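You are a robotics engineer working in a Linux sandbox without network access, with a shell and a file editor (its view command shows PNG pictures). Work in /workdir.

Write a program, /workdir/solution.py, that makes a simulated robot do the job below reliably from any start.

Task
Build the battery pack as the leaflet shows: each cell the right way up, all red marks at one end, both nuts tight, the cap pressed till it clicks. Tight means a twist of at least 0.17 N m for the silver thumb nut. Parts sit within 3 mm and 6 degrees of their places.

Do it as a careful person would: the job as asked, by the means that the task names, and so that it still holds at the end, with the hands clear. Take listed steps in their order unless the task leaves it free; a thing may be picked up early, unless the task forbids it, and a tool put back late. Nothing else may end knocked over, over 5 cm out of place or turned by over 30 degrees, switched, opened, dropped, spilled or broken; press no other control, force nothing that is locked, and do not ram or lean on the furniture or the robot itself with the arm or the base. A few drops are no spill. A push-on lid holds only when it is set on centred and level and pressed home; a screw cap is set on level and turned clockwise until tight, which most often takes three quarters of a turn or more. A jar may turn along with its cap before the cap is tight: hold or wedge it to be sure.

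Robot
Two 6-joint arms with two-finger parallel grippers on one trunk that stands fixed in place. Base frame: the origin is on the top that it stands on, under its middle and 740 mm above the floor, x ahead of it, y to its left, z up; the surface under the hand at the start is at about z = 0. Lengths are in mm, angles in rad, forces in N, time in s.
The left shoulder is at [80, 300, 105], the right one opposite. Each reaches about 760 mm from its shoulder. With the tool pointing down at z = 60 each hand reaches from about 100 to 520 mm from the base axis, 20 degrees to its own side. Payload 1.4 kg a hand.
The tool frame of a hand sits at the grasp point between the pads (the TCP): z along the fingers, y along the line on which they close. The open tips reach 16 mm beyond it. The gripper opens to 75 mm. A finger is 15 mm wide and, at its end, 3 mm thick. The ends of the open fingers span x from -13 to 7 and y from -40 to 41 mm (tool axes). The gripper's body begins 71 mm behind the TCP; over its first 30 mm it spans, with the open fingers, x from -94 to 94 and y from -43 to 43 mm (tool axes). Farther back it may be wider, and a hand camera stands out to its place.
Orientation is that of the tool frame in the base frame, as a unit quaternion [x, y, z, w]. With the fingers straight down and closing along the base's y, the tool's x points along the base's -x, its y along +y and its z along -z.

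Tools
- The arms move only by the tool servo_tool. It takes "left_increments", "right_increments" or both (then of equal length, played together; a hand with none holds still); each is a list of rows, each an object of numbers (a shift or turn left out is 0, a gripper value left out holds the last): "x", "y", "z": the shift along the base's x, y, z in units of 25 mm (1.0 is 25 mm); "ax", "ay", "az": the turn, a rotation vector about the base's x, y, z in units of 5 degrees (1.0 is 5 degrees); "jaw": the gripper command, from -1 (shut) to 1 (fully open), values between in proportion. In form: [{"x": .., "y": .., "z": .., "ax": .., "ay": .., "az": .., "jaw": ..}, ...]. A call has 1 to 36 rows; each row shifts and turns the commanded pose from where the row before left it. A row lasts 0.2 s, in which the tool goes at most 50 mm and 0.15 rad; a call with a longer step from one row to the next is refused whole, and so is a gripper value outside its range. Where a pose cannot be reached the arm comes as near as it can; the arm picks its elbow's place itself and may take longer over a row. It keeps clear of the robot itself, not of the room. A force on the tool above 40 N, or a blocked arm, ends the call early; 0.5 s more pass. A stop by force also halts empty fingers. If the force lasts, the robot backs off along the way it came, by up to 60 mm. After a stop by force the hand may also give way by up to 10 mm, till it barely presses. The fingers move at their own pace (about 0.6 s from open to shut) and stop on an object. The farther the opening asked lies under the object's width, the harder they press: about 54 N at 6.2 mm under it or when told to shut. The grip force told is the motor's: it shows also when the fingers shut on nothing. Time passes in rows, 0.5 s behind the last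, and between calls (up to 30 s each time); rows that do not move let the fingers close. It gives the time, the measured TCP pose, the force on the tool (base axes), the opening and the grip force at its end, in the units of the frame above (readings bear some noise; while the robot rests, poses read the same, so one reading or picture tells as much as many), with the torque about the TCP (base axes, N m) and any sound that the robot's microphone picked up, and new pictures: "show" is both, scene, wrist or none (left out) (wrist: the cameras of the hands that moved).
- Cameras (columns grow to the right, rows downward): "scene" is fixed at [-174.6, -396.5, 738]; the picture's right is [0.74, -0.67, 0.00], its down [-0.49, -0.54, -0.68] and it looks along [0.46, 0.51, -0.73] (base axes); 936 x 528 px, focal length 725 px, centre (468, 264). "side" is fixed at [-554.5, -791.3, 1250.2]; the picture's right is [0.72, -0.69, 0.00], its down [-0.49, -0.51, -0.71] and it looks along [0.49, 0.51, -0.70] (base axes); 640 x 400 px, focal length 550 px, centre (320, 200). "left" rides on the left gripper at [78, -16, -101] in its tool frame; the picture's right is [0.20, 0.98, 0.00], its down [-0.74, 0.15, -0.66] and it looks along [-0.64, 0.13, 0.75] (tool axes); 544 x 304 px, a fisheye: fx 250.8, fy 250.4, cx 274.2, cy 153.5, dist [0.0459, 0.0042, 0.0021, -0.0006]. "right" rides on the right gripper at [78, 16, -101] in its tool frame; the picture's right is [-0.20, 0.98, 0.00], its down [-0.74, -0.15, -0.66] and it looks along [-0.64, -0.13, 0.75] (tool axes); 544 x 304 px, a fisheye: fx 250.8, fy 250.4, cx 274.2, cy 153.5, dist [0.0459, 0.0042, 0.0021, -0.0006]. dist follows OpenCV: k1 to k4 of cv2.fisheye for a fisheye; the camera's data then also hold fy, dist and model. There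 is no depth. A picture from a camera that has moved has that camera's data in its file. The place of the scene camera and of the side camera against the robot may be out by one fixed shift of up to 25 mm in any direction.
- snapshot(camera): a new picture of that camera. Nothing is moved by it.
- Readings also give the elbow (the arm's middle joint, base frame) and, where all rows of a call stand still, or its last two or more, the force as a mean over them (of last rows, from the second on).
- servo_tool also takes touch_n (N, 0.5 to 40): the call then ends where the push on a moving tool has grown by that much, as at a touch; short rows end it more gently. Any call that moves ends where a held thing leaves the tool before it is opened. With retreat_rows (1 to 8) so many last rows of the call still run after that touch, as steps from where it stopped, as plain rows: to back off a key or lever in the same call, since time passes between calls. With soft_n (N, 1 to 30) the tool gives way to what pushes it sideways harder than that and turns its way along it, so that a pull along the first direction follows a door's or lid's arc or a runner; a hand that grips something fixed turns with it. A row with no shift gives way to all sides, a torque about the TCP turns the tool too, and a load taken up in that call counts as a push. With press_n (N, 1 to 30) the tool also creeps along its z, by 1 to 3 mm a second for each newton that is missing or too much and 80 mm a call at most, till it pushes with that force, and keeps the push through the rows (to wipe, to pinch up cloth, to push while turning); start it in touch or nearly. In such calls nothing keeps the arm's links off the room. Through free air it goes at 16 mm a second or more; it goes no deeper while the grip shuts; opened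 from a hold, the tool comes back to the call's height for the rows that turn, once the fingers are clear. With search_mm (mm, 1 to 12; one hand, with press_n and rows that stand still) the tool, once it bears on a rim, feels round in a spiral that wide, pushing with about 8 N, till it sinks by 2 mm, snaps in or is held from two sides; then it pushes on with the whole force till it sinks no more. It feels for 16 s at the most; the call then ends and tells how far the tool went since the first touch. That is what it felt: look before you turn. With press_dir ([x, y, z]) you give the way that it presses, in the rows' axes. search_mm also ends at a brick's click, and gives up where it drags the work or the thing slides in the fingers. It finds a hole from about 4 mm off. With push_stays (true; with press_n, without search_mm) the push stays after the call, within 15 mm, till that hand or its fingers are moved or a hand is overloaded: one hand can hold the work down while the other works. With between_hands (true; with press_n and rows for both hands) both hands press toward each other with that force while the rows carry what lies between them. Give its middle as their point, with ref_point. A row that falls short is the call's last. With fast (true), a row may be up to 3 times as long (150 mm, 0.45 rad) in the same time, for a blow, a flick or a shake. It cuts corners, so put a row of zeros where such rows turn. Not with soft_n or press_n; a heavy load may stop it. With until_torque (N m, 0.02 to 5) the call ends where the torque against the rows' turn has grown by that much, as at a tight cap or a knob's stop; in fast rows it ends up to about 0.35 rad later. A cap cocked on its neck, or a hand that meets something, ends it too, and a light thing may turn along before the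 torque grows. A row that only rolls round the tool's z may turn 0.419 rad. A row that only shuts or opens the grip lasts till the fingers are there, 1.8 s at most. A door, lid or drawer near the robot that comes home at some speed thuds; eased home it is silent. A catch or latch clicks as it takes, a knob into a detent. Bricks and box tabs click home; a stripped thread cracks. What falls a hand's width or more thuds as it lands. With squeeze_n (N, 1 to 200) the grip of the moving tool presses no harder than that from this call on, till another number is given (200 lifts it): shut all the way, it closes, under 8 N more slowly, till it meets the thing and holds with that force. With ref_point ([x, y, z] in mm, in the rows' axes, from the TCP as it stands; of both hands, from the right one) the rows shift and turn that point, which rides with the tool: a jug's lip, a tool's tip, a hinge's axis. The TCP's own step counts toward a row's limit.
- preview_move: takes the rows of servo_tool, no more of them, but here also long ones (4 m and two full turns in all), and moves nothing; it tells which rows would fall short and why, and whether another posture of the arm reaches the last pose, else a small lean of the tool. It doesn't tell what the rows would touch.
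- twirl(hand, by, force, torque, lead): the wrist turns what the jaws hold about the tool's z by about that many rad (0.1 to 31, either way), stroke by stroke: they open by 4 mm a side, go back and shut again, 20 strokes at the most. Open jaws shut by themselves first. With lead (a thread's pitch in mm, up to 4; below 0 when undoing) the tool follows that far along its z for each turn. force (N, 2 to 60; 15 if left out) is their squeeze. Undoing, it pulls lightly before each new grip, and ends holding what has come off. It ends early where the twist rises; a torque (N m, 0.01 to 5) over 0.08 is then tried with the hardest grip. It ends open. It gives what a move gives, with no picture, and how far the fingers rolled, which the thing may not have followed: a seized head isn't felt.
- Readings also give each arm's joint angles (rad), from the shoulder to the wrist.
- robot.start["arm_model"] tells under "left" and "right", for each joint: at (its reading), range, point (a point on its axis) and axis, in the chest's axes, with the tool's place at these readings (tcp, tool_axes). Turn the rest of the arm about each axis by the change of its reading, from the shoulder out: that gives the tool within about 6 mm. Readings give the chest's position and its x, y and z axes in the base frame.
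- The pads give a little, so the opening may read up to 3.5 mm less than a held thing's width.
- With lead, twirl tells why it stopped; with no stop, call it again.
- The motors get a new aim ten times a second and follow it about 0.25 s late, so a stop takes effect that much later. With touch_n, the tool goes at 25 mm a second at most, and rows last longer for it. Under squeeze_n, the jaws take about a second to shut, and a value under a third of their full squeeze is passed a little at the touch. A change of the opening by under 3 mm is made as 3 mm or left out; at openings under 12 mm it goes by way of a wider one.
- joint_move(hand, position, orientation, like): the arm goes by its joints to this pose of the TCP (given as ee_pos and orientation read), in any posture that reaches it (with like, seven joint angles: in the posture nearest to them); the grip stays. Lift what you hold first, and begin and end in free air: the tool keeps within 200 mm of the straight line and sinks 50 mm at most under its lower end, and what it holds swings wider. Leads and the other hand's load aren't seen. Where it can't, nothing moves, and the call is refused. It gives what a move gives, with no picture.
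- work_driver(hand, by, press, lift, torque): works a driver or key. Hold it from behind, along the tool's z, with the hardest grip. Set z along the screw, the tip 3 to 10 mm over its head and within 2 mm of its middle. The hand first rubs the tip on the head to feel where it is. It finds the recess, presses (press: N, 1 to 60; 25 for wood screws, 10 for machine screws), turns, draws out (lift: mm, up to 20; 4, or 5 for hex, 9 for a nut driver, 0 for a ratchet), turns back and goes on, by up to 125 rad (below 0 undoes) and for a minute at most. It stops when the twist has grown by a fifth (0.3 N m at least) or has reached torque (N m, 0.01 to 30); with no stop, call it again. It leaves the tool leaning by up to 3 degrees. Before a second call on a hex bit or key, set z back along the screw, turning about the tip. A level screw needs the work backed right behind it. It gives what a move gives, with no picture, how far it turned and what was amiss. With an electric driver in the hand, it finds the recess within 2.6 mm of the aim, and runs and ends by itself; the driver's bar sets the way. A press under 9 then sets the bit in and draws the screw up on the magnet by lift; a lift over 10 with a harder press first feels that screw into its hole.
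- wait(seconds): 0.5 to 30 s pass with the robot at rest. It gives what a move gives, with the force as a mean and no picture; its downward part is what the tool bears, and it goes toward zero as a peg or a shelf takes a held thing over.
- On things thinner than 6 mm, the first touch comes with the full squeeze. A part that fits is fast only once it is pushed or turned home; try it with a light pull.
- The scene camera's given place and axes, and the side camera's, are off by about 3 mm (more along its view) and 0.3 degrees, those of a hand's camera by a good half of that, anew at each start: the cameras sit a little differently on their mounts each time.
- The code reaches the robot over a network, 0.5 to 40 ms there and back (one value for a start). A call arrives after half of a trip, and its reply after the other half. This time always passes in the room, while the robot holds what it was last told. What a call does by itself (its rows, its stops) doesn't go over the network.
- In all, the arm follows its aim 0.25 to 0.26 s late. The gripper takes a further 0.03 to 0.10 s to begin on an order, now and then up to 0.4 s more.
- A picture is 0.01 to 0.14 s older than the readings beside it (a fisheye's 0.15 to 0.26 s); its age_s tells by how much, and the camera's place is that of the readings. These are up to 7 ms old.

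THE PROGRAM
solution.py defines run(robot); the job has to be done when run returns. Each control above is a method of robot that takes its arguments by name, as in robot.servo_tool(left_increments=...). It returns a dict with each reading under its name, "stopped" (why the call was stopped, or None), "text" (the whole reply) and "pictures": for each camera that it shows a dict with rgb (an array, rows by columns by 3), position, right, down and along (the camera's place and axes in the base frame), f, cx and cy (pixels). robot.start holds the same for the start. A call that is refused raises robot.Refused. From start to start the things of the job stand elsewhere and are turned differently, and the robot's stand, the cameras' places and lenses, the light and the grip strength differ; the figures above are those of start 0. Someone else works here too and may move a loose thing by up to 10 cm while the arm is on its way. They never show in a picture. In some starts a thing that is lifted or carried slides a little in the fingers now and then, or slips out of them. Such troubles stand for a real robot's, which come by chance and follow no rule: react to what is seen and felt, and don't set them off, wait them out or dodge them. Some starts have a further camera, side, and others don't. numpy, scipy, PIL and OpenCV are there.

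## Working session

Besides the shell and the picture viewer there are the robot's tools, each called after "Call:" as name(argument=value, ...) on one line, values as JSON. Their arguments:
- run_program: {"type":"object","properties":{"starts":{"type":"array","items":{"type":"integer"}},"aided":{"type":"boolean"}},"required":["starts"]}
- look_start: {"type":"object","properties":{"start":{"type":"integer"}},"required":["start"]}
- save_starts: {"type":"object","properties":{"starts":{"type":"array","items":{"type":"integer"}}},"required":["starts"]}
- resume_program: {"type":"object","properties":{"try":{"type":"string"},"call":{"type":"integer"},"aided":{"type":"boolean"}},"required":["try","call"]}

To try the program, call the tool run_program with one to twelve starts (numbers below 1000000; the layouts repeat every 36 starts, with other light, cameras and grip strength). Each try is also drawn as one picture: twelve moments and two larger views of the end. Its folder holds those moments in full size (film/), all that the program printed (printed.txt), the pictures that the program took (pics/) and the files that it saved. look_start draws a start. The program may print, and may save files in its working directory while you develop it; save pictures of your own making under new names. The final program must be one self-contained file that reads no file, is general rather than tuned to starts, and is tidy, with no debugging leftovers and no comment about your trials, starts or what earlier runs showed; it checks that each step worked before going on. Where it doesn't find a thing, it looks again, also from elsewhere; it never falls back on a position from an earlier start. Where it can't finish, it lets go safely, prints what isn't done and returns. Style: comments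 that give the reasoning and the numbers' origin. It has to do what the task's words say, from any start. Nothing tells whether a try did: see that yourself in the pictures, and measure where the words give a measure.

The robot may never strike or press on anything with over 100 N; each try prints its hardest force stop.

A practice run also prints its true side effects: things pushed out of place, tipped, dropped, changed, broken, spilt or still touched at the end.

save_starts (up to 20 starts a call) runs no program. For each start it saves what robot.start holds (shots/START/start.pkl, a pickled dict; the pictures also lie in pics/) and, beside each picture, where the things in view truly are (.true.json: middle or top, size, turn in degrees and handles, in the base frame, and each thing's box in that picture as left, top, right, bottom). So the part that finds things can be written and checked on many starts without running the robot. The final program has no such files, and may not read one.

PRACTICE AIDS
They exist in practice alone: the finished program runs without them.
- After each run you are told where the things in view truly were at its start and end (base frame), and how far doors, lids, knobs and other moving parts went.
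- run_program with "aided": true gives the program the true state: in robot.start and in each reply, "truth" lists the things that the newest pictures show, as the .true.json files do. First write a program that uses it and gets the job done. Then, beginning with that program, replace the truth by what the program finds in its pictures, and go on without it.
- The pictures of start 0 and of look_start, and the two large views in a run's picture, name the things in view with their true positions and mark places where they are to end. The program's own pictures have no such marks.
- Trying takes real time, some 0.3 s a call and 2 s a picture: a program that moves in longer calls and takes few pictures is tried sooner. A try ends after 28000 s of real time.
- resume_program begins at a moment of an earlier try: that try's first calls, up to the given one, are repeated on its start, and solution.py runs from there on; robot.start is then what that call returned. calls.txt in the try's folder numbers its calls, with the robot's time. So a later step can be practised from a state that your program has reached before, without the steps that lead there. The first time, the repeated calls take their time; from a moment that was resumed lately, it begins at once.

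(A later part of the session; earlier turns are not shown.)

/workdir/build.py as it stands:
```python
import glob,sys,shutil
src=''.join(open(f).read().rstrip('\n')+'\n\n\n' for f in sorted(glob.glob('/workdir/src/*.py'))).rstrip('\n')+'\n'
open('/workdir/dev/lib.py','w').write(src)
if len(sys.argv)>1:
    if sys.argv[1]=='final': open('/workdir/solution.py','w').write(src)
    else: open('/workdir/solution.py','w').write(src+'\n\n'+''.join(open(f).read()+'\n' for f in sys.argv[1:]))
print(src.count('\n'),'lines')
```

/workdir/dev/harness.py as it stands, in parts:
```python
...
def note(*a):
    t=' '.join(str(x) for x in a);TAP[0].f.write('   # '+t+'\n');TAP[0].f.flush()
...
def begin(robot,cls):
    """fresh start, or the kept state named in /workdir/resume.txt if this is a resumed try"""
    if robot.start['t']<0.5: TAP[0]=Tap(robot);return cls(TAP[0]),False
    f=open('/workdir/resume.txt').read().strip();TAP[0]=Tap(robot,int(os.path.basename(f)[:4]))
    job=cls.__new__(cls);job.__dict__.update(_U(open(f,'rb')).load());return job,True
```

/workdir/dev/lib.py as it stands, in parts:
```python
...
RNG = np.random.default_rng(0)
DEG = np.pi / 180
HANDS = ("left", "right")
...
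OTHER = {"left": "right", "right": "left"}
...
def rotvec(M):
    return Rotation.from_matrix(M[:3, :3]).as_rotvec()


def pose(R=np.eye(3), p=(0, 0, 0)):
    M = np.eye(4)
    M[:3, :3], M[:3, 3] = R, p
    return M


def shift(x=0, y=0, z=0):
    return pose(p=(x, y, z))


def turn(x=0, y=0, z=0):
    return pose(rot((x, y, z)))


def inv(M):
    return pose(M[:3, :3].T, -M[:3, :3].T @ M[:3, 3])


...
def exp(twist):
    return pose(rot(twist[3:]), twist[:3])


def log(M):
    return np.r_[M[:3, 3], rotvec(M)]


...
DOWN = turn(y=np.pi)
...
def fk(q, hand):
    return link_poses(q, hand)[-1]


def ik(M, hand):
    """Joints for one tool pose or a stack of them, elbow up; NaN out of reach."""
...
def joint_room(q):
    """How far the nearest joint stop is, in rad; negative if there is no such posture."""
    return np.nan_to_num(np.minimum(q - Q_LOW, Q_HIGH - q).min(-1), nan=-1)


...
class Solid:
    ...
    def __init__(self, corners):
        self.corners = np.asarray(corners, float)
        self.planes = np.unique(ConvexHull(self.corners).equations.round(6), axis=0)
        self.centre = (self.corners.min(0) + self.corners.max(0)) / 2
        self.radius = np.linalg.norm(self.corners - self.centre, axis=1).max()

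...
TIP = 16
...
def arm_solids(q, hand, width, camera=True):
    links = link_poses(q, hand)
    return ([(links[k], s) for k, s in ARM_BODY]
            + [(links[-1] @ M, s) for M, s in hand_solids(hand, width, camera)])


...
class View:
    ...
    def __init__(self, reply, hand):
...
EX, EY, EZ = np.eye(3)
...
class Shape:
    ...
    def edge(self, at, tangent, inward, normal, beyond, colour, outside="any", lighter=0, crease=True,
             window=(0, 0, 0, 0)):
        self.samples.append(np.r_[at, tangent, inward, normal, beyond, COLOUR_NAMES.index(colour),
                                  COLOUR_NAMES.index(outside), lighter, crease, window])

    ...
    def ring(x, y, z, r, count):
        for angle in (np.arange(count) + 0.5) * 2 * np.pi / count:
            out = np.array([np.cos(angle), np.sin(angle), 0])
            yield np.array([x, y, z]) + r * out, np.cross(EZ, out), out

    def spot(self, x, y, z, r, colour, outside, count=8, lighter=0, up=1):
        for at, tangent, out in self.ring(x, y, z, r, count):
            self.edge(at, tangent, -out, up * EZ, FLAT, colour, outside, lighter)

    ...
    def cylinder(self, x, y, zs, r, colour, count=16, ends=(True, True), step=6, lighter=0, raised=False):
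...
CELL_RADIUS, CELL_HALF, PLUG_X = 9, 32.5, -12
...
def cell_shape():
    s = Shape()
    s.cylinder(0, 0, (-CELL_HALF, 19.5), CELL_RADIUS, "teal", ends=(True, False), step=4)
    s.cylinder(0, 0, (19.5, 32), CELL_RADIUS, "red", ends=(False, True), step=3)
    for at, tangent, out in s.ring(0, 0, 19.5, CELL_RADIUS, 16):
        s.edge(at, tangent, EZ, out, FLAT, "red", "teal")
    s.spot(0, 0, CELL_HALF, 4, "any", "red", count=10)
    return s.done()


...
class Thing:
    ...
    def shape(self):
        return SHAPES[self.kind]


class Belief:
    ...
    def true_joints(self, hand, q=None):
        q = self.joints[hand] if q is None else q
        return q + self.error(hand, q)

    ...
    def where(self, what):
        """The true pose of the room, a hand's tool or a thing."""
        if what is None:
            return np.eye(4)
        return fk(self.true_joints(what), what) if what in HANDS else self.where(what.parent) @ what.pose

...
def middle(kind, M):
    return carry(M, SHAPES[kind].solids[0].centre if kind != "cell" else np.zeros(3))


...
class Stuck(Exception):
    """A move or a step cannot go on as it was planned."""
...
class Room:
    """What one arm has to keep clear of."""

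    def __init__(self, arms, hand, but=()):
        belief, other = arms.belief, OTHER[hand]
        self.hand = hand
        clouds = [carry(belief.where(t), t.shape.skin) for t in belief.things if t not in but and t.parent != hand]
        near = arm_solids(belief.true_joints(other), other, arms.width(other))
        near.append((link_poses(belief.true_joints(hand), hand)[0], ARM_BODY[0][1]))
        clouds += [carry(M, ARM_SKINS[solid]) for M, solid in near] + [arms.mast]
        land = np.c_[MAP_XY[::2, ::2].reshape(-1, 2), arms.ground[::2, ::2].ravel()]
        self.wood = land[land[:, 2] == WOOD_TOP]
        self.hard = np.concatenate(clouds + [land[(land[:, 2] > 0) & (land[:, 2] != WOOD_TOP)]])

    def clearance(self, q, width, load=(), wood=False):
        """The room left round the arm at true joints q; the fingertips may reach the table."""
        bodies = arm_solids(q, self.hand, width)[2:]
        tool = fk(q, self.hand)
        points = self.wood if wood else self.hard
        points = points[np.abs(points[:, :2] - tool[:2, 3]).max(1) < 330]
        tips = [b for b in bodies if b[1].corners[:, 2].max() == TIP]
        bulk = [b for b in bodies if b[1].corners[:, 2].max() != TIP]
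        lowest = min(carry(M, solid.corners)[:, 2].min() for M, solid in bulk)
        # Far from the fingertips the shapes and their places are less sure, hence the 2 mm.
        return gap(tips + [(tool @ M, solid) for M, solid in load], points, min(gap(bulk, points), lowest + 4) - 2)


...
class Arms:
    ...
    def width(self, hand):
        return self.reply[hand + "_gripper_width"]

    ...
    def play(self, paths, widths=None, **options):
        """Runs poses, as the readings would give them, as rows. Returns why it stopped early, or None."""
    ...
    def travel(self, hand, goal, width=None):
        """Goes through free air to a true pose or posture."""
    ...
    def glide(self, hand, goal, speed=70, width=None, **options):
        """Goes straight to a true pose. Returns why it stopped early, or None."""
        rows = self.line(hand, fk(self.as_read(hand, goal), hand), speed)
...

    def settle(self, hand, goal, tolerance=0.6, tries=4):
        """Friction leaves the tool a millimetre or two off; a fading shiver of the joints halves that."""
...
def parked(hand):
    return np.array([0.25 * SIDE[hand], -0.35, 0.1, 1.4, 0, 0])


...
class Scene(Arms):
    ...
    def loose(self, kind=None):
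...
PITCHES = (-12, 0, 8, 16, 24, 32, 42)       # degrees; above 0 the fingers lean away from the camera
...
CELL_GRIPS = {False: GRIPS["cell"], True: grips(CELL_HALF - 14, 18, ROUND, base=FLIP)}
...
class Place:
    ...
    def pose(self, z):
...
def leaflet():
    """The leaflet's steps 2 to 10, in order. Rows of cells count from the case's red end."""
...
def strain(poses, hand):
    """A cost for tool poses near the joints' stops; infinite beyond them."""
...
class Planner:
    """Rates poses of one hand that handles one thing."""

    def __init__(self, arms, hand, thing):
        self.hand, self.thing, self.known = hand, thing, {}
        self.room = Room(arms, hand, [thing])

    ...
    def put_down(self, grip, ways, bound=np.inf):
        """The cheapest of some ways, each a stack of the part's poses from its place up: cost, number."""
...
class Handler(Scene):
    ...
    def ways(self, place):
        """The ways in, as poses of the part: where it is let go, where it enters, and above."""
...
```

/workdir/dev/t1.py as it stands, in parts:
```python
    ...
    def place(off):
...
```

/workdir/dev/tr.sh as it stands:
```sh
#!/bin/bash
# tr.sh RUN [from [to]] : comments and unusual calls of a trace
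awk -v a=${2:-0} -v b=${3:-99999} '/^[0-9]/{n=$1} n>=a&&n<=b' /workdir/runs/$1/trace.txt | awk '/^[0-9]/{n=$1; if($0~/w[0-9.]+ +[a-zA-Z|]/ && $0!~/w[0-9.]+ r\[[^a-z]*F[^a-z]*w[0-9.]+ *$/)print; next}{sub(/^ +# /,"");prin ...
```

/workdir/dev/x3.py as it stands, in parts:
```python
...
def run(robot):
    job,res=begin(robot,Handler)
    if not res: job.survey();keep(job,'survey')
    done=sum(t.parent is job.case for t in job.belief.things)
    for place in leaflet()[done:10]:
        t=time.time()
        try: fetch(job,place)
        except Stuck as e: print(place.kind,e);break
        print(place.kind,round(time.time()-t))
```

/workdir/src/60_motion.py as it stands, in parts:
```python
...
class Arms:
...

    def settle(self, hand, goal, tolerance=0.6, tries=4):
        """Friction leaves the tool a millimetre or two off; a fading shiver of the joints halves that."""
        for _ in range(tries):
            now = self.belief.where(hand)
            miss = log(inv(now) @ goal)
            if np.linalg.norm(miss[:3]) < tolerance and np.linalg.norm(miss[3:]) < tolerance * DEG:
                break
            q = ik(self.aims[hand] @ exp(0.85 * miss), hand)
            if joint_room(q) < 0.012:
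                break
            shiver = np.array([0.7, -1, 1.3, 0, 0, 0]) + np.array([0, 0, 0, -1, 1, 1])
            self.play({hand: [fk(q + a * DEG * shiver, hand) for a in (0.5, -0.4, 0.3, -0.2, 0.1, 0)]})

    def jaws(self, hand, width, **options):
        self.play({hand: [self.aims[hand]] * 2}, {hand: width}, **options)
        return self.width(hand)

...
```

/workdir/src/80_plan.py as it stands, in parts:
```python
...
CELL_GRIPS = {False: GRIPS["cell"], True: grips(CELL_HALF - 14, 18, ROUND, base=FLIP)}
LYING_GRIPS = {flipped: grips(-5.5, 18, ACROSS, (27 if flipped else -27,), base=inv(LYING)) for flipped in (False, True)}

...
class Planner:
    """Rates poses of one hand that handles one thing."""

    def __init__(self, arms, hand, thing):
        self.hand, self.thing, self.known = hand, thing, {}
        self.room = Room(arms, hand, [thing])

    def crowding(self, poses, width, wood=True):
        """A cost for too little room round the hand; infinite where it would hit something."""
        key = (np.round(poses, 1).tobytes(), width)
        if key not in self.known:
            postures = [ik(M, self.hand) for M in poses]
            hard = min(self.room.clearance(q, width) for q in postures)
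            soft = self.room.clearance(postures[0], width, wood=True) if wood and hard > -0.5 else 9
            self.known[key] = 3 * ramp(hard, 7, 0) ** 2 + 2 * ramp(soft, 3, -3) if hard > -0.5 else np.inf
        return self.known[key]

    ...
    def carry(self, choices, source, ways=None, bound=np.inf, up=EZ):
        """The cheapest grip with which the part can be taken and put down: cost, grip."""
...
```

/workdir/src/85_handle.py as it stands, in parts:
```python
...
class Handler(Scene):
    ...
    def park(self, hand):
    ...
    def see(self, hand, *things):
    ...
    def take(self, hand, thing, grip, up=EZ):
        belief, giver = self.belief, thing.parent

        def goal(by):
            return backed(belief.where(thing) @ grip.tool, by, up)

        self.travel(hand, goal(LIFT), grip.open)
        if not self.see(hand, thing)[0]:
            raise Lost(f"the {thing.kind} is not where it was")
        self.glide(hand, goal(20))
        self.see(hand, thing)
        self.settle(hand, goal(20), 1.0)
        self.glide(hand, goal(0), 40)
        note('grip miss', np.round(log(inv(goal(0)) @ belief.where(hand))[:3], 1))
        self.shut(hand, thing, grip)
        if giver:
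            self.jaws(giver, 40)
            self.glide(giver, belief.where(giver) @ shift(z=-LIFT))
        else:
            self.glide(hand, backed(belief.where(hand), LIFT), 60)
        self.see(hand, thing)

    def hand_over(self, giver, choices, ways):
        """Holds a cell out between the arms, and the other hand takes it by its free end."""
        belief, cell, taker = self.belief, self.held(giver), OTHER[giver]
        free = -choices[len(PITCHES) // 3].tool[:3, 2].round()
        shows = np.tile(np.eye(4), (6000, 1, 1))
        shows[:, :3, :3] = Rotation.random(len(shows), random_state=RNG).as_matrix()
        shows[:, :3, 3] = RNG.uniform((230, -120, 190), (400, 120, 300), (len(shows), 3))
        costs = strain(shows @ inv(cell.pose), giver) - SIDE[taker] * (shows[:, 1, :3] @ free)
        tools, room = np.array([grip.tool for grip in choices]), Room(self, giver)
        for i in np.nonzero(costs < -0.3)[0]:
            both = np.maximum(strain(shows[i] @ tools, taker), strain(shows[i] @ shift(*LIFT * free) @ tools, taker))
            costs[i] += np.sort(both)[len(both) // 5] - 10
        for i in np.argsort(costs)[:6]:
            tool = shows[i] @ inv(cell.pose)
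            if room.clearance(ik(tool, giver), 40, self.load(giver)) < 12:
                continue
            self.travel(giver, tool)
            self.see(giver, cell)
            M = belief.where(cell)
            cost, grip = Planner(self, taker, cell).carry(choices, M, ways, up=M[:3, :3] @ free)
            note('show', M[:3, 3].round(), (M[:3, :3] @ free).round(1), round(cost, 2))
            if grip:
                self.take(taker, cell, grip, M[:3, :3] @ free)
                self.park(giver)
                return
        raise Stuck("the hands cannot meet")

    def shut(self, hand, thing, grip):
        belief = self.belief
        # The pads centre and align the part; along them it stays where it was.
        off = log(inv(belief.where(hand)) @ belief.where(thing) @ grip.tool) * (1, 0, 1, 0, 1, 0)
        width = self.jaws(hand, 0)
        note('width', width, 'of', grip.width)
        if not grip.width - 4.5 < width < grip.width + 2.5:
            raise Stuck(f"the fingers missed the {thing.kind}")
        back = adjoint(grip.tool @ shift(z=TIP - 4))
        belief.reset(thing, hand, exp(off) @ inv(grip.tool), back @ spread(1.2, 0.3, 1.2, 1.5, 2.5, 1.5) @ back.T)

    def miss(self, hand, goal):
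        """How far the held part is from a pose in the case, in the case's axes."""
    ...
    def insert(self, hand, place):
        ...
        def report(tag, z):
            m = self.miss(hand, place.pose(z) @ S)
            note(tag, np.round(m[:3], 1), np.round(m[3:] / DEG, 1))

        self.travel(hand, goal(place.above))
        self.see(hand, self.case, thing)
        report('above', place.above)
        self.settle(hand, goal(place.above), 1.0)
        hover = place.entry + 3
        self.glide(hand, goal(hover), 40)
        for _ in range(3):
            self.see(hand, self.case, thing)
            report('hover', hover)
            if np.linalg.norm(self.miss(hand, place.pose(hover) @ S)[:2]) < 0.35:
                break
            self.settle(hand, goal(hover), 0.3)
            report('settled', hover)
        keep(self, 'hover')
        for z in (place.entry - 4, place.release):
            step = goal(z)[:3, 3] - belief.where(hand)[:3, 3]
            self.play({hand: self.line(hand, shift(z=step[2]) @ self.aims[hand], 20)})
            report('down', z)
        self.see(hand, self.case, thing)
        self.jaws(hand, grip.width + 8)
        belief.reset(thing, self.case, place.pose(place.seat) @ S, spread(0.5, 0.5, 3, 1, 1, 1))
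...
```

View /workdir/v/a.png

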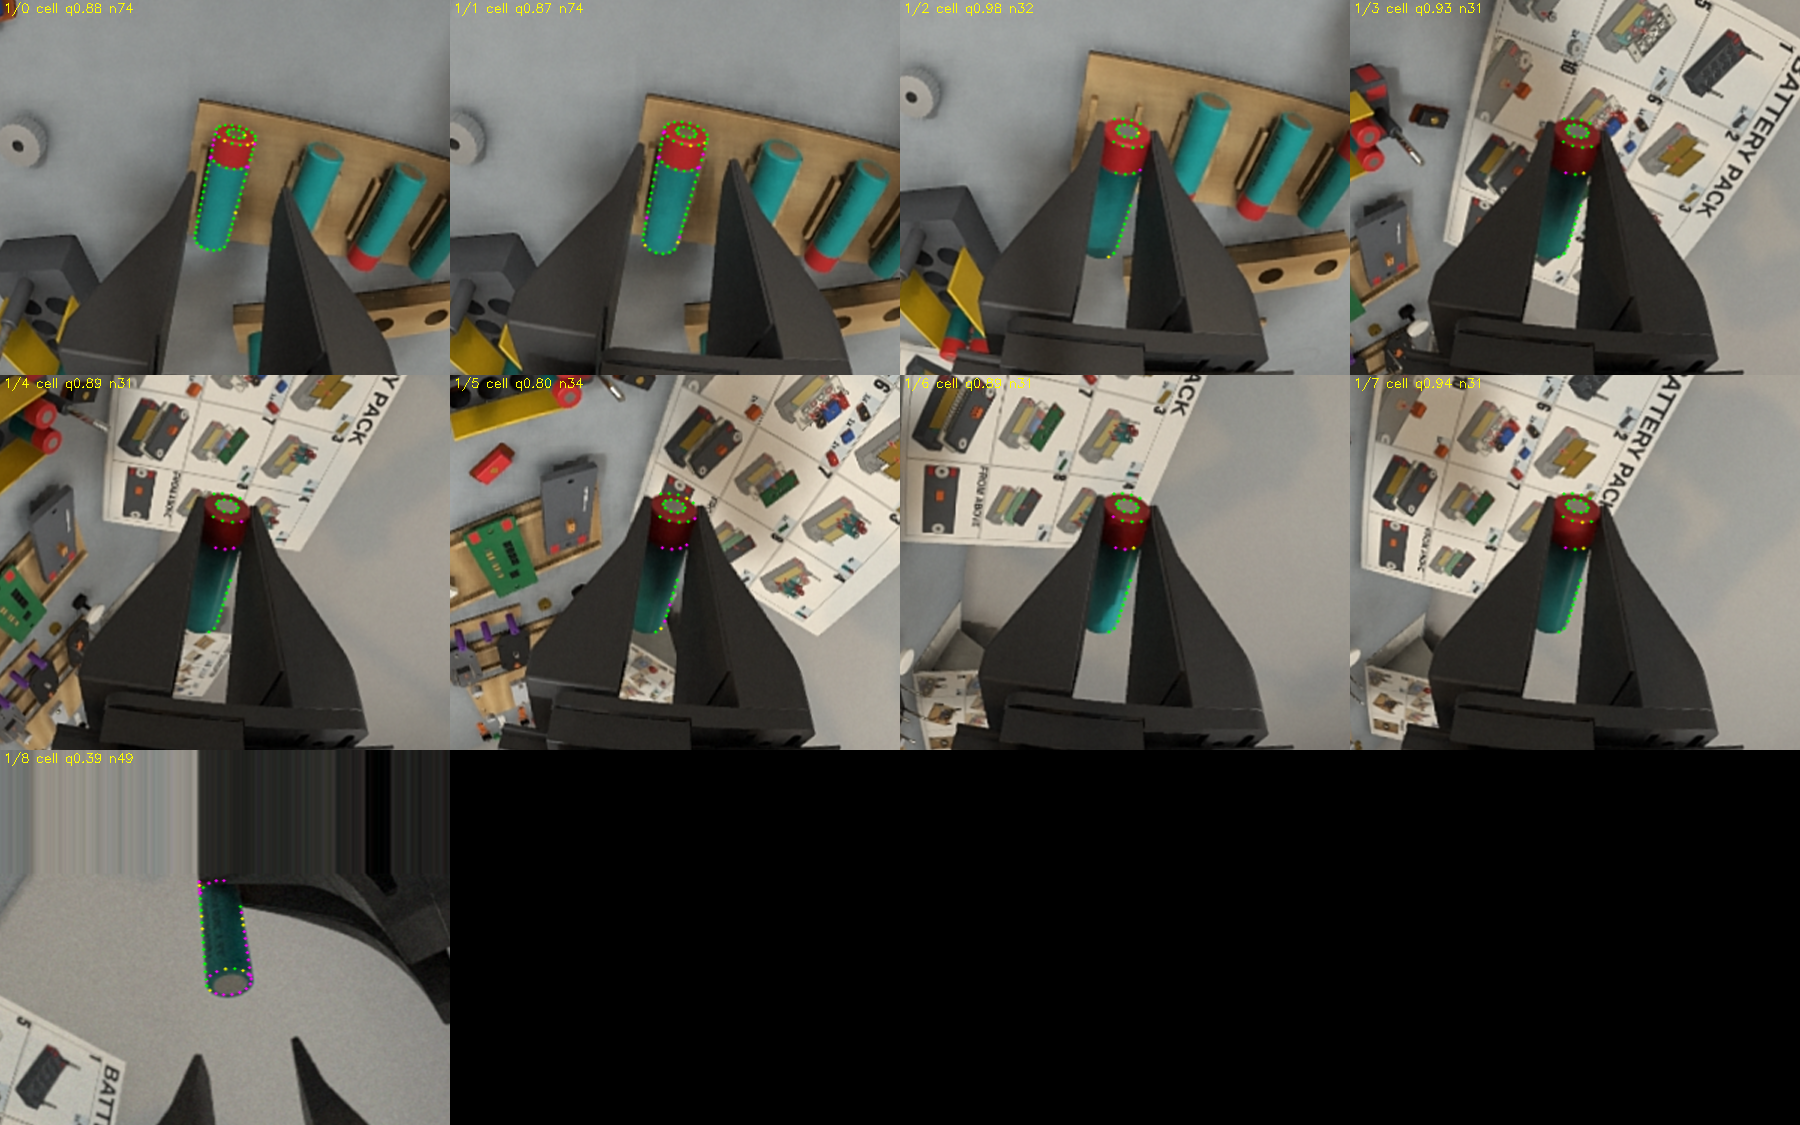

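```bash
cd /workdir; python3 - <<'E'
p='src/35_shapes.py';s=open(p).read()
s=s.replace('''    s.cylinder(0, 0, (-CELL_HALF, 19.5), CELL_RADIUS, "teal", ends=(True, False), step=4)
''','''    s.cylinder(0, 0, (-CELL_HALF, 19.5), CELL_RADIUS, "teal", ends=(False, False), step=4)
    for at, tangent, out in s.ring(0, 0, -CELL_HALF, CELL_RADIUS, 16):
        s.edge(at, tangent, EZ, out, -EZ, "teal", crease=False)
    s.spot(0, 0, -CELL_HALF, 7, "any", "any", count=14, up=-1)
''')
open(p,'w').write(s)
p='src/60_motion.py';s=open(p).read()
s=s.replace("def __init__(self, arms, hand, but=()):","def __init__(self, arms, hand, but=(), beside=None):")
s=s.replace('''    """What one arm has to keep clear of."""''','''    """What one arm has to keep clear of; the other arm as it stands, or in the posture `beside`."""''')
s=s.replace("near = arm_solids(belief.true_joints(other), other, arms.width(other))","near = arm_solids(belief.true_joints(other) if beside is None else beside, other, arms.width(other))")
open(p,'w').write(s)
p='src/80_plan.py';s=open(p).read()
s=s.replace("def __init__(self, arms, hand, thing):","def __init__(self, arms, hand, thing, beside=None):").replace("Room(arms, hand, [thing])","Room(arms, hand, [thing], beside)")
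open(p,'w').write(s)
E
python3 build.py; python3 dev/sf.py 012_start1 k=5 w=70 h=110 c=4 0 8
cat > dev/off.py <<'E'
import sys;sys.path[:0]=['/workdir/dev','/workdir']
from draw import *;from mont import mont
import lib
lib.note=lambda *a:None;lib.keep=lambda *a:None
class _U(pickle.Unpickler):
    def persistent_load(s,i): return None
    def find_class(s,m,n): return getattr(lib,n) if hasattr(lib,n) and not m.startswith(('numpy','builtins','cv2')) else super().find_class(m,n)
def load(f,cls=None):
    cls=cls or getattr(lib,'Job',None) or lib.Handler
    f=sorted(glob.glob('/workdir/runs/'+f))[-1];job=cls.__new__(cls);job.__dict__.update(_U(open(f,'rb')).load());return job
E
cd dev; python3 - <<'E'
from off import *
job=load('011_start1/keep/0134*');b=job.belief;place=leaflet()[4];W=job.ways(place)
cell=job.loose('cell')[1]
for hand in HANDS:
  P=Planner(job,hand,cell)
  for i,p in enumerate(PITCHES):
    g=CELL_GRIPS[True][i];s=strain(W@g.tool,hand).max(1);print(hand,p,np.isfinite(s).sum(),P.put_down(g,W))
E
```

```text
1703 lines
left -12 4 (np.float64(0.9204808814539251), np.int64(23))
left 0 2 (np.float64(1.693435372002849), np.int64(23))
left 8 10 (np.float64(0.7016192756476745), np.int64(14))
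left 16 10 (np.float64(0.0), np.int64(15))
left 24 10 (np.float64(0.0), np.int64(12))
left 32 10 (np.float64(0.0), np.int64(14))
left 42 10 (np.float64(0.0), np.int64(12))
right -12 1 (inf, None)
right 0 0 (inf, None)
right 8 0 (inf, None)
right 16 8 (inf, None)
right 24 9 (inf, None)
right 32 10 (inf, None)
right 42 10 (inf, None)
```

View /workdir/v/a.png

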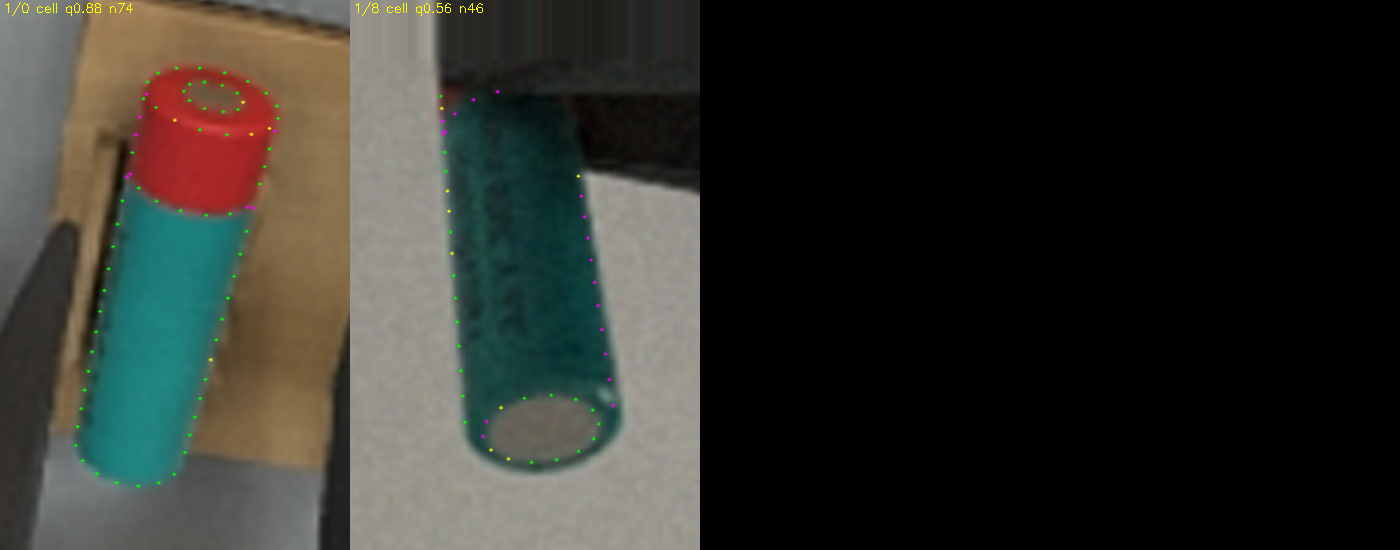

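```bash
cd /workdir; python3 - <<'E'
p='src/35_shapes.py';s=open(p).read()
s=s.replace('s.spot(0, 0, -CELL_HALF, 7, "any"','s.spot(0, 0, -CELL_HALF, 6.7, "any"');open(p,'w').write(s)
p='src/80_plan.py';s=open(p).read()
s=s.replace('''    """Rates poses of one hand that handles one thing."""''','''    """Rates poses of a hand that handles a thing. The other arm is parked, or `beside` it as it takes it."""''')
s=s.replace("        self.room = Room(arms, hand, [thing], beside)\n","""        self.room = Room(arms, hand, [thing], parked(OTHER[hand]))
        self.taking = self.room if beside is None else Room(arms, hand, [thing], beside)
""")
s=s.replace("def crowding(self, poses, width, wood=True):","def crowding(self, poses, width, taking=True):")
s=s.replace("""            postures = [ik(M, self.hand) for M in poses]
            hard = min(self.room.clearance(q, width) for q in postures)
            soft = self.room.clearance(postures[0], width, wood=True) if wood and hard > -0.5 else 9
""","""            room, postures = self.taking if taking else self.room, ik(poses, self.hand)
            hard = min(room.clearance(q, width) for q in postures)
            soft = room.clearance(postures[0], width, wood=True) if taking and hard > -0.5 else 9
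""")
open(p,'w').write(s)
p='src/85_handle.py';s=open(p).read()
a=s.index("        for i in np.argsort(costs)[:6]:");b=s.index("    def shut(")
s=s[:a]+'''        best = (np.inf,)
        for i in np.argsort(costs)[:8]:
            q, up = ik(shows[i] @ inv(cell.pose), giver), shows[i, :3, :3] @ free
            if costs[i] < np.inf and room.clearance(q, 40, self.load(giver)) > 12:
                cost, grip = Planner(self, taker, cell, q).carry(choices, shows[i], ways, best[0], up)
                best = (cost, q, grip, up) if grip else best
        if best[0] == np.inf:
            raise Stuck("the hands cannot meet")
        _, q, grip, up = best
        note('show', fk(q, giver)[:3, 3].round(), up.round(1), round(best[0], 2))
        self.travel(giver, q)
        self.see(giver, cell)
        self.take(taker, cell, grip, up)
        self.park(giver)

'''+s[b:]
open(p,'w').write(s)
E
python3 build.py dev/harness.py dev/x3.py
```

```text
1704 lines
```

Call:
resume_program(try="011_start1", call=134)

```text
start 1: the program ran to its end; ended at 446 s after 148 calls; force stops 0; side effects: bp cell rest is still touched; picture: runs/013_start1/film.png
truly, at the start (base frame, mm): cell case middle [349.0, 21.0, 51.0], turned -170.0 degrees; teal cell middle [226.0, 343.0, 33.0], turned -61.0 degrees; teal cell middle [335.0, 249.0, 39.0], turned -79.0 degrees; teal cell middle [244.0, 260.0, 15.0], turned -97.0 degrees; teal cell middle [239.0, 216.0, 15.0], turned -97.0 degrees; teal cell middle [344.0, 205.0, 39.0], turned -79.0 degrees; teal cell middle [353.0, 161.0, 39.0], turned -79.0 degrees; teal cell middle [232.0, 169.0, 15.0], turned -97.0 degrees; teal cell middle [227.0, 126.0, 15.0], turned -97.0 degrees; yellow side panel middle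 [434.0, 235.0, 31.0], turned -102.0 degrees; yellow side panel middle [473.0, 227.0, 31.0], turned -102.0 degrees; white cell frame middle [221.0, -210.0, 16.0], turned -47.0 degrees; red contact plate middle [346.0, -87.0, 6.0], turned 131.0 degrees; blue bridge plate middle [124.0, 6.0, 6.0], turned -178.0 degrees; black contact plate middle [480.0, -4.0, 6.0], turned 71.0 degrees; green balance board middle [350.0, -221.0, 18.0], turned -77.0 degrees
truly, at the end (base frame, mm): cell case middle [349.0, 21.0, 51.0], turned -170.0 degrees; teal cell middle [335.0, 30.0, 37.0], turned -141.0 degrees; teal cell middle [382.0, 39.0, 37.0], turned -98.0 degrees; teal cell middle [244.0, 261.0, 15.0], turned -98.0 degrees; teal cell middle [238.0, 216.0, 15.0], turned -98.0 degrees; teal cell middle [387.0, 15.0, 37.0], turned 52.0 degrees; teal cell middle [340.0, 7.0, 37.0], turned -143.0 degrees; teal cell middle [363.0, 11.0, 37.0], turned -72.0 degrees; teal cell middle [358.0, 35.0, 37.0], turned 2.0 degrees; yellow side panel middle [352.0, -4.0, 37.0], turned -170.0 degrees; yellow side panel middle [344.0, 46.0, 37.0], turned -170.0 degrees; white cell frame middle [221.0, -210.0, 16.0], turned -47.0 degrees; red contact plate middle [346.0, -87.0, 6.0], turned 131.0 degrees; blue bridge plate middle [124.0, 6.0, 6.0], turned -178.0 degrees; black contact plate middle [480.0, -4.0, 6.0], turned 71.0 degrees; green balance board middle [350.0, -221.0, 18.0], turned -77.0 degrees
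cell 56
cell 62
cell 46
cell 30
cell the fingers missed the cell
```

```bash
cd /workdir; dev/tr.sh 013_start1 | grep -v 'fit.* ok' ; dev/tr.sh 013_start1 | tail -6;  tail -8 runs/013_start1/trace.txt | cut -c1-150; n=$(ls runs/013_start1/fits | wc -l); python3 dev/sf.py 013_start1 k=3 w=200 h=150 c=4 $((n-1)) $((n-2))
```

```text
 plan cell left 1.89 pitch 90 [-10.  -0.  29.]
141 grip miss [-1.6 -0.6 -2. ]
142 width 16.9 of 18
144 show [341.  13. 234.] [ 0.1 -1.   0.1] 0.31
152 grip miss [ 0.7  1.  -1. ]
153 width 16.9 of 18
159 above [ 0.4 -0.5  0.3] [ 0.  -0.  -0.1]
161 hover [ 0.6 -0.9 -3. ] [ 0.3 -0.3  0.1]
165 settled [ 0.2  0.2 -0.9] [ 0.2 -0.1  0. ]
166 hover [ 0.1 -0.2 -0.6] [ 0.1 -0.1  0.1]
167 down [-0.4 -0.6  1.1] [0.1 0.  0.1]
168 down [-0.7 -0.8  0.1] [0.1 0.  0.1]
172 seated [ 0.1 -0.1 -0.9] [-0.1  0.  -0. ]
172 plan cell left 1.9 pitch 98 [-11.   0.  23.]
179 grip miss [-2.3 -0.8 -2.1]
180 width 16.8 of 18
182 show [372. 138. 224.] [-0.5 -0.8  0.3] 0.29
191 grip miss [ 0.1  0.9 -1.4]
192 width 16.9 of 18
198 above [ 2.  -1.5  1.1] [-0.   0.2  0.4]
201 hover [ 0.6  0.5 -4. ] [ 0.3 -0.4 -0.1]
205 settled [-0.3  0.1  0.9] [0.1 0.  0.3]
206 hover [-0.3  0.1  0.8] [ 0.1 -0.   0.3]
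207 down [-0.2  0.1  0.2] [ 0.1 -0.1  0.3]
208 down [-0.6  0.   0.3] [0.1 0.  0.3]
212 seated [0.  0.  1.3] [ 0.   0.2 -0. ]
212 plan cell left 0.28 pitch 16 [-3. -5. 35.]
219 grip miss [-1.6 -1.6 -1.5]
220 width 16.9 of 18
224 above [-1.7 -0.2  2.1] [0.2 0.1 0.2]
228 hover [ 0.3 -1.2  0.8] [-0.3 -0.1  0.1]
232 settled [ 0.1 -0.3  0.2] [ 0.1 -0.1  0.2]
233 hover [-0.2 -0.8  0.5] [ 0.1 -0.   0.2]
237 settled [-0.1  0.6 -0.3] [ 0.  -0.1  0.3]
238 hover [-0.3  0.5  0. ] [ 0.  -0.1  0.3]
242 settled [ 0.3  0.1 -0.3] [ 0.  -0.  -0.2]
243 down [ 0.3 -0.   0.3] [ 0.1  0.1 -0.2]
244 down [0.6 0.2 0.7] [ 0.2  0.2 -0.3]
248 seated [ 0.   0.1 -0.4] [-0.1  0.  -0. ]
248 plan cell left 0.46 pitch 16 [-6.  0. 35.]
257 grip miss [-1.3  0.5 -1.4]
258 width 16.9 of 18
262 above [-1.4 -2.  -0.2] [0.3 0.1 0.3]
265 hover [ 1.3 -1.1 -2.7] [-0.4 -0.3 -0.2]
269 settled [ 0.3  0.3 -0.6] [-0.   0.  -0.2]
270 hover [-0.  -0.1 -0.4] [-0.   0.1 -0.2]
271 down [ 0.  -0.5  0.1] [-0.   0.1 -0.2]
272 down [-0.1  0.3  1.4] [ 0.1  0.2 -0.2]
276 seated [-0.   0.4  0.2] [-0.1 -0.2 -0. ]
276 plan cell left 1.99 pitch 98 [-11.   0.  23.]
281 grip miss [-0.7  0.1 -1. ]
282 width 24.4 of 18
276 seated [-0.   0.4  0.2] [-0.1 -0.2 -0. ]
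276 plan cell left 1.99 pitch 98 [-11.   0.  23.]
278 fit62 l cell q0.83 n62 ok d[-4.2,-0.2,0.0] [0.4,2.1,0.1] sd[3.1,3.1,4.2]
280 fit63 l cell q0.86 n62 ok d[0.5,0.1,0.5] [0.1,-0.3,0.0] sd[1.2,0.4,1.1]
281 grip miss [-0.7  0.1 -1. ]
282 width 24.4 of 18
   # fit62 l cell q0.83 n62 ok d[-4.2, -0.2, 0.0] [0.4, 2.1, 0.1] sd[3.1, 3.1, 4.2]
279 t443.4 fetch>take>glide n2  l[260.2, 207.4, 46.9] F[-2, 1, 0] w31.9  
280 t444.2 fetch>take>see>look n1 {'show': 'wrist'} l[260.2, 207.4, 47.0] F[-2, 1, 0] w31.9  
   # fit63 l cell q0.86 n62 ok d[0.5, 0.1, 0.5] [0.1, -0.3, 0.0] sd[1.2, 0.4, 1.1]
281 t445.3 fetch>take>glide n3  l[261.8, 206.6, 28.1] F[-1, 0, 0] w31.9  
   # grip miss [-0.7  0.1 -1. ]
282 t446.4 fetch>take>shut>jaws n2  l[261.7, 206.1, 27.7] F[1, -1, 2] w24.4  
   # width 24.4 of 18
```

View /workdir/v/a.png

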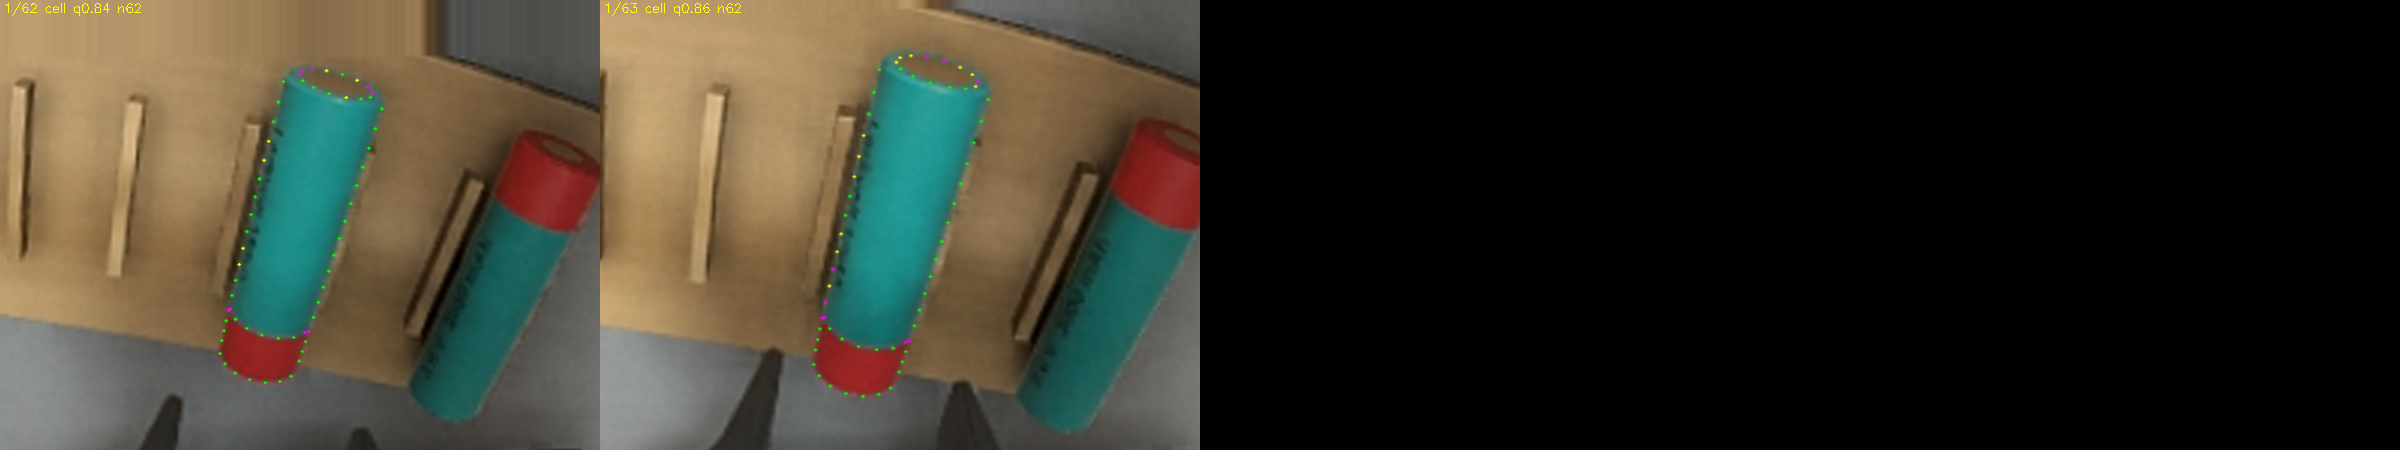

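```bash
cd /workdir; sed -i 's/grips(-5.5, 18, ACROSS, (27 if flipped else -27,)/grips(-3.5, 18, ACROSS, (30 if flipped else -30,)/' src/80_plan.py
cat > dev/x2.py <<'E'
def run(robot):
    job,res=begin(robot,Handler)
    b=job.belief;hand='left';L={}
    G=shift(330,40,150)@turn(z=-.6)@turn(y=-.4)@DOWN;job.travel(hand,G)
    for trial in range(8):
      for mode in 'ABCD':
        goal=shift(*RNG.normal(0,4,2),0)@G;job.glide(hand,shift(z=12)@goal);job.glide(hand,goal,30);E=[]
        for i in range(6):
            now=b.where(hand);miss=log(inv(now)@goal);E.append(np.r_[(now-goal)[:3,3],rotvec(now@inv(goal))/DEG])
            if mode=='A': job.settle(hand,goal,.01,1)
            if mode=='B': job.play({hand:[job.aims[hand]@exp(.7*miss)]})
            if mode=='C': job.play({hand:[job.aims[hand]@exp(.7*miss*t) for t in(.2,.4,.6,.8,1)]})
            if mode=='D':
                goal=shift(z=-1.5)@goal;miss2=log(inv(now)@goal);job.play({hand:[shift(z=-1.5*t)@job.aims[hand]@exp(.7*miss*t) for t in(.33,.67,1)]})
        L.setdefault(mode,[]).append(E)
    for m,E in L.items():
        E=np.array(E);print(m,'xy rms',np.sqrt((E[...,:2]**2).sum(-1).mean(0)),'z',np.sqrt((E[...,2]**2).mean(0)),'yaw',np.sqrt((E[...,5]**2).mean(0)))
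    pickle.dump(L,open('L.pkl','wb'))
E
python3 build.py dev/harness.py dev/x2.py
```

```text
1704 lines
```

Call:
resume_program(try="011_start1", call=134)

```text
start 1: the program ran to its end; ended at 521 s after 257 calls; force stops 0; side effects: none; picture: runs/014_start1/film.png
truly, at the start (base frame, mm): cell case middle [349.0, 21.0, 51.0], turned -170.0 degrees; teal cell middle [226.0, 343.0, 33.0], turned -61.0 degrees; teal cell middle [335.0, 249.0, 39.0], turned -79.0 degrees; teal cell middle [244.0, 260.0, 15.0], turned -97.0 degrees; teal cell middle [239.0, 216.0, 15.0], turned -97.0 degrees; teal cell middle [344.0, 205.0, 39.0], turned -79.0 degrees; teal cell middle [353.0, 161.0, 39.0], turned -79.0 degrees; teal cell middle [232.0, 169.0, 15.0], turned -97.0 degrees; teal cell middle [227.0, 126.0, 15.0], turned -97.0 degrees; yellow side panel middle [434.0, 235.0, 31.0], turned -102.0 degrees; yellow side panel middle [473.0, 227.0, 31.0], turned -102.0 degrees; white cell frame middle [221.0, -210.0, 16.0], turned -47.0 degrees; red contact plate middle [346.0, -87.0, 6.0], turned 131.0 degrees; blue bridge plate middle [124.0, 6.0, 6.0], turned -178.0 degrees; black contact plate middle [480.0, -4.0, 6.0], turned 71.0 degrees; green balance board middle [350.0, -221.0, 18.0], turned -77.0 degrees
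truly, at the end (base frame, mm): cell case middle [349.0, 21.0, 51.0], turned -170.0 degrees; teal cell middle [226.0, 343.0, 33.0], turned -61.0 degrees; teal cell middle [382.0, 39.0, 37.0], turned -98.0 degrees; teal cell middle [244.0, 260.0, 15.0], turned -97.0 degrees; teal cell middle [239.0, 216.0, 15.0], turned -97.0 degrees; teal cell middle [387.0, 15.0, 37.0], turned 52.0 degrees; teal cell middle [353.0, 161.0, 39.0], turned -79.0 degrees; teal cell middle [232.0, 169.0, 15.0], turned -97.0 degrees; teal cell middle [227.0, 126.0, 15.0], turned -97.0 degrees; yellow side panel middle [352.0, -4.0, 37.0], turned -170.0 degrees; yellow side panel middle [344.0, 46.0, 37.0], turned -170.0 degrees; white cell frame middle [221.0, -210.0, 16.0], turned -47.0 degrees; red contact plate middle [346.0, -87.0, 6.0], turned 131.0 degrees; blue bridge plate middle [124.0, 6.0, 6.0], turned -178.0 degrees; black contact plate middle [480.0, -4.0, 6.0], turned 71.0 degrees; green balance board middle [350.0, -221.0, 18.0], turned -77.0 degrees
A xy rms [2.58 1.18 0.74 0.48 0.65 0.61] z [1.71 0.82 0.59 0.45 0.79 0.45] yaw [0.09 0.14 0.14 0.1  0.11 0.13]
B xy rms [2.76 1.64 0.87 0.55 0.5  0.59] z [2.2  1.2  0.9  0.82 0.58 0.63] yaw [0.19 0.11 0.11 0.14 0.12 0.15]
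C xy rms [2.68 1.75 0.88 0.73 0.39 0.55] z [1.74 0.85 0.98 0.93 0.73 0.8 ] yaw [0.15 0.13 0.12 0.12 0.16 0.11]
D xy rms [2.81 1.64 0.86 0.67 0.71 0.72] z [1.8  0.85 0.53 0.89 1.24 1.12] yaw [0.17 0.14 0.11 0.17 0.14 0.1 ]
```

```bash
cd /workdir/dev; python3 - <<'E'
from draw import *
L=pickle.load(open('../runs/014_start1/L.pkl','rb'))
c,s=np.cos(-.77),np.sin(-.77)
for m in 'BC':
  for E in L[m][:5]:
    E=np.array(E);print(m,'rad',(E[:,0]*c+E[:,1]*s).round(1),'tan',(E[:,1]*c-E[:,0]*s).round(1),'z',E[:,2].round(1))
E
```

```text
B rad [-0.   0.7  0.8  0.  -0.5 -0.4] tan [ 1.9  0.5  0.1 -0.2 -0.5  0. ] z [ 0.8  0.9 -0.2 -1.3  0.1  0. ]
B rad [ 0.6  0.  -0.2 -0.2 -0.  -0.7] tan [-0.2  0.8  0.9  0.8  0.2  0.2] z [-1.5 -1.5 -1.1 -0.4  0.2  1.3]
B rad [-0.5 -0.3 -0.5  0.4  0.7 -0.4] tan [ 1.5  1.   0.9  0.5  0.4 -0.6] z [-2.3 -1.5 -1.4  0.9  0.8  0.5]
B rad [-0.9 -0.3 -0.3 -0.7  0.4  0.5] tan [ 2.4  1.3 -0.6 -0.1  0.  -0. ] z [-2.7 -0.6 -0.4 -0.4  0.9  0.5]
B rad [-2.3 -1.9  0.4  0.4  0.1  0.5] tan [ 1.2  0.7  0.5 -0.   0.4 -0. ] z [-2.6 -2.2  1.5  1.5  0.8  0.7]
C rad [ 0.7 -0.4 -0.5  0.3  0.3  0.1] tan [ 1.   1.1  0.3  0.1 -0.4  0. ] z [ 0.4 -1.  -1.6 -0.3 -0.3  0.9]
C rad [ 0.6 -0.8 -1.  -0.5  0.   0.4] tan [ 2.   0.4  0.3 -0.2 -0.2  0. ] z [-1.5 -0.7 -1.   1.3  1.4  1.4]
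C rad [-0.2 -0.7 -0.2  1.5 -0.1 -0.2] tan [ 1.8  1.1  0.4  0.1 -0.4 -0.1] z [-1.  -0.9 -0.2  1.1 -0.5 -0.6]
C rad [-1.3 -1.1  0.1  0.3  0.5  0. ] tan [ 1.   1.2  0.9  0.7 -0.1 -1. ] z [-1.7 -1.4  0.8  0.3  0.5  0.2]
C rad [-2.  -1.6  0.2  0.2 -0.1 -0.4] tan [ 1.3  0.5 -0.  -0.1 -0.1  0. ] z [-1.3 -0.6  0.8  0.8 -0.1 -0.6]
```

```bash
cd /workdir
python3 - <<'E'
p='src/60_motion.py';s=open(p).read()
a=s.index("    def settle(");b=s.index("    def jaws(")
s=s[:a]+'''    def settle(self, hand, goal, tolerance=1.0, tries=5, reach=20):
        """Friction leaves the tool a millimetre or two off. Small steps work that off, sideways above all,
        for the held part or else the fingertips, out to `reach` from their middle."""
        held = self.held(hand)
        tip = np.array([0, 0, TIP]) if held is None else held.pose[:3, 3]
        for _ in range(tries):
            now = self.belief.where(hand)
            off, turned = carry(now, tip) - carry(goal, tip), rotvec(now @ inv(goal))
            if np.linalg.norm(off[:2]) + reach * abs(turned[2]) < tolerance and abs(off[2]) < max(tolerance, 1.0):
                return True
            step = self.aims[hand] @ exp(0.7 * log(inv(now) @ goal))
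            if joint_room(ik(step, hand)) < 0.005 or self.play({hand: [step]}):
                break
        return False

'''+s[b:]
open(p,'w').write(s)
p='src/85_handle.py';s=open(p).read()
s=s.replace("""        self.settle(hand, goal(20), 1.0)
        self.glide(hand, goal(0), 40)
""","""        self.glide(hand, goal(3), 40)
        self.settle(hand, goal(0))
""")
s=s.replace("""            if np.linalg.norm(self.miss(hand, place.pose(hover) @ S)[:2]) < 0.35:
                break
            self.settle(hand, goal(hover), 0.3)
""","""            if self.settle(hand, goal(hover), 0.45, 1, reach):
                break
            self.settle(hand, goal(hover), 0.35, 12, reach)
""")
s=s.replace("""        hover = place.entry + 3
""","""        hover, reach = place.entry + 3, 0 if place.kind in ("cell", "nut") else thing.shape.corners[:, :2].max()
""")
open(p,'w').write(s)
E
sed -i 's/leaflet()\[done:10\]/leaflet()[done:11]/' dev/x3.py; python3 build.py dev/harness.py dev/x3.py; ls /workdir/runs/013_start1/keep/*done* | tail -1 | tee resume.txt
```

```text
1706 lines
/workdir/runs/013_start1/keep/0276_done.pkl
```

Call:
resume_program(try="013_start1", call=276)

```text
start 1: the program ran to its end; ended at 519 s after 71 calls; force stops 0; side effects: none; picture: runs/015_start1/film.png
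truly, at the start (base frame, mm): cell case middle [349.0, 21.0, 51.0], turned -170.0 degrees; teal cell middle [226.0, 343.0, 33.0], turned -61.0 degrees; teal cell middle [335.0, 249.0, 39.0], turned -79.0 degrees; teal cell middle [244.0, 260.0, 15.0], turned -97.0 degrees; teal cell middle [239.0, 216.0, 15.0], turned -97.0 degrees; teal cell middle [344.0, 205.0, 39.0], turned -79.0 degrees; teal cell middle [353.0, 161.0, 39.0], turned -79.0 degrees; teal cell middle [232.0, 169.0, 15.0], turned -97.0 degrees; teal cell middle [227.0, 126.0, 15.0], turned -97.0 degrees; yellow side panel middle [434.0, 235.0, 31.0], turned -102.0 degrees; yellow side panel middle [473.0, 227.0, 31.0], turned -102.0 degrees; white cell frame middle [221.0, -210.0, 16.0], turned -47.0 degrees; red contact plate middle [346.0, -87.0, 6.0], turned 131.0 degrees; blue bridge plate middle [124.0, 6.0, 6.0], turned -178.0 degrees; black contact plate middle [480.0, -4.0, 6.0], turned 71.0 degrees; green balance board middle [350.0, -221.0, 18.0], turned -77.0 degrees
truly, at the end (base frame, mm): cell case middle [349.0, 21.0, 51.0], turned -170.0 degrees; teal cell middle [335.0, 30.0, 37.0], turned -141.0 degrees; teal cell middle [382.0, 39.0, 37.0], turned -98.0 degrees; teal cell middle [244.0, 261.0, 15.0], turned -97.0 degrees; teal cell middle [311.0, 27.0, 37.0], turned 96.0 degrees; teal cell middle [387.0, 15.0, 37.0], turned 52.0 degrees; teal cell middle [340.0, 7.0, 37.0], turned -143.0 degrees; teal cell middle [363.0, 11.0, 37.0], turned -72.0 degrees; teal cell middle [358.0, 35.0, 37.0], turned 2.0 degrees; yellow side panel middle [352.0, -4.0, 37.0], turned -170.0 degrees; yellow side panel middle [344.0, 46.0, 37.0], turned -170.0 degrees; white cell frame middle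 [221.0, -210.0, 16.0], turned -47.0 degrees; red contact plate middle [346.0, -87.0, 6.0], turned 131.0 degrees; blue bridge plate middle [124.0, 6.0, 6.0], turned -178.0 degrees; black contact plate middle [480.0, -4.0, 6.0], turned 71.0 degrees; green balance board middle [350.0, -221.0, 18.0], turned -77.0 degrees
cell 78
cell no plan
```

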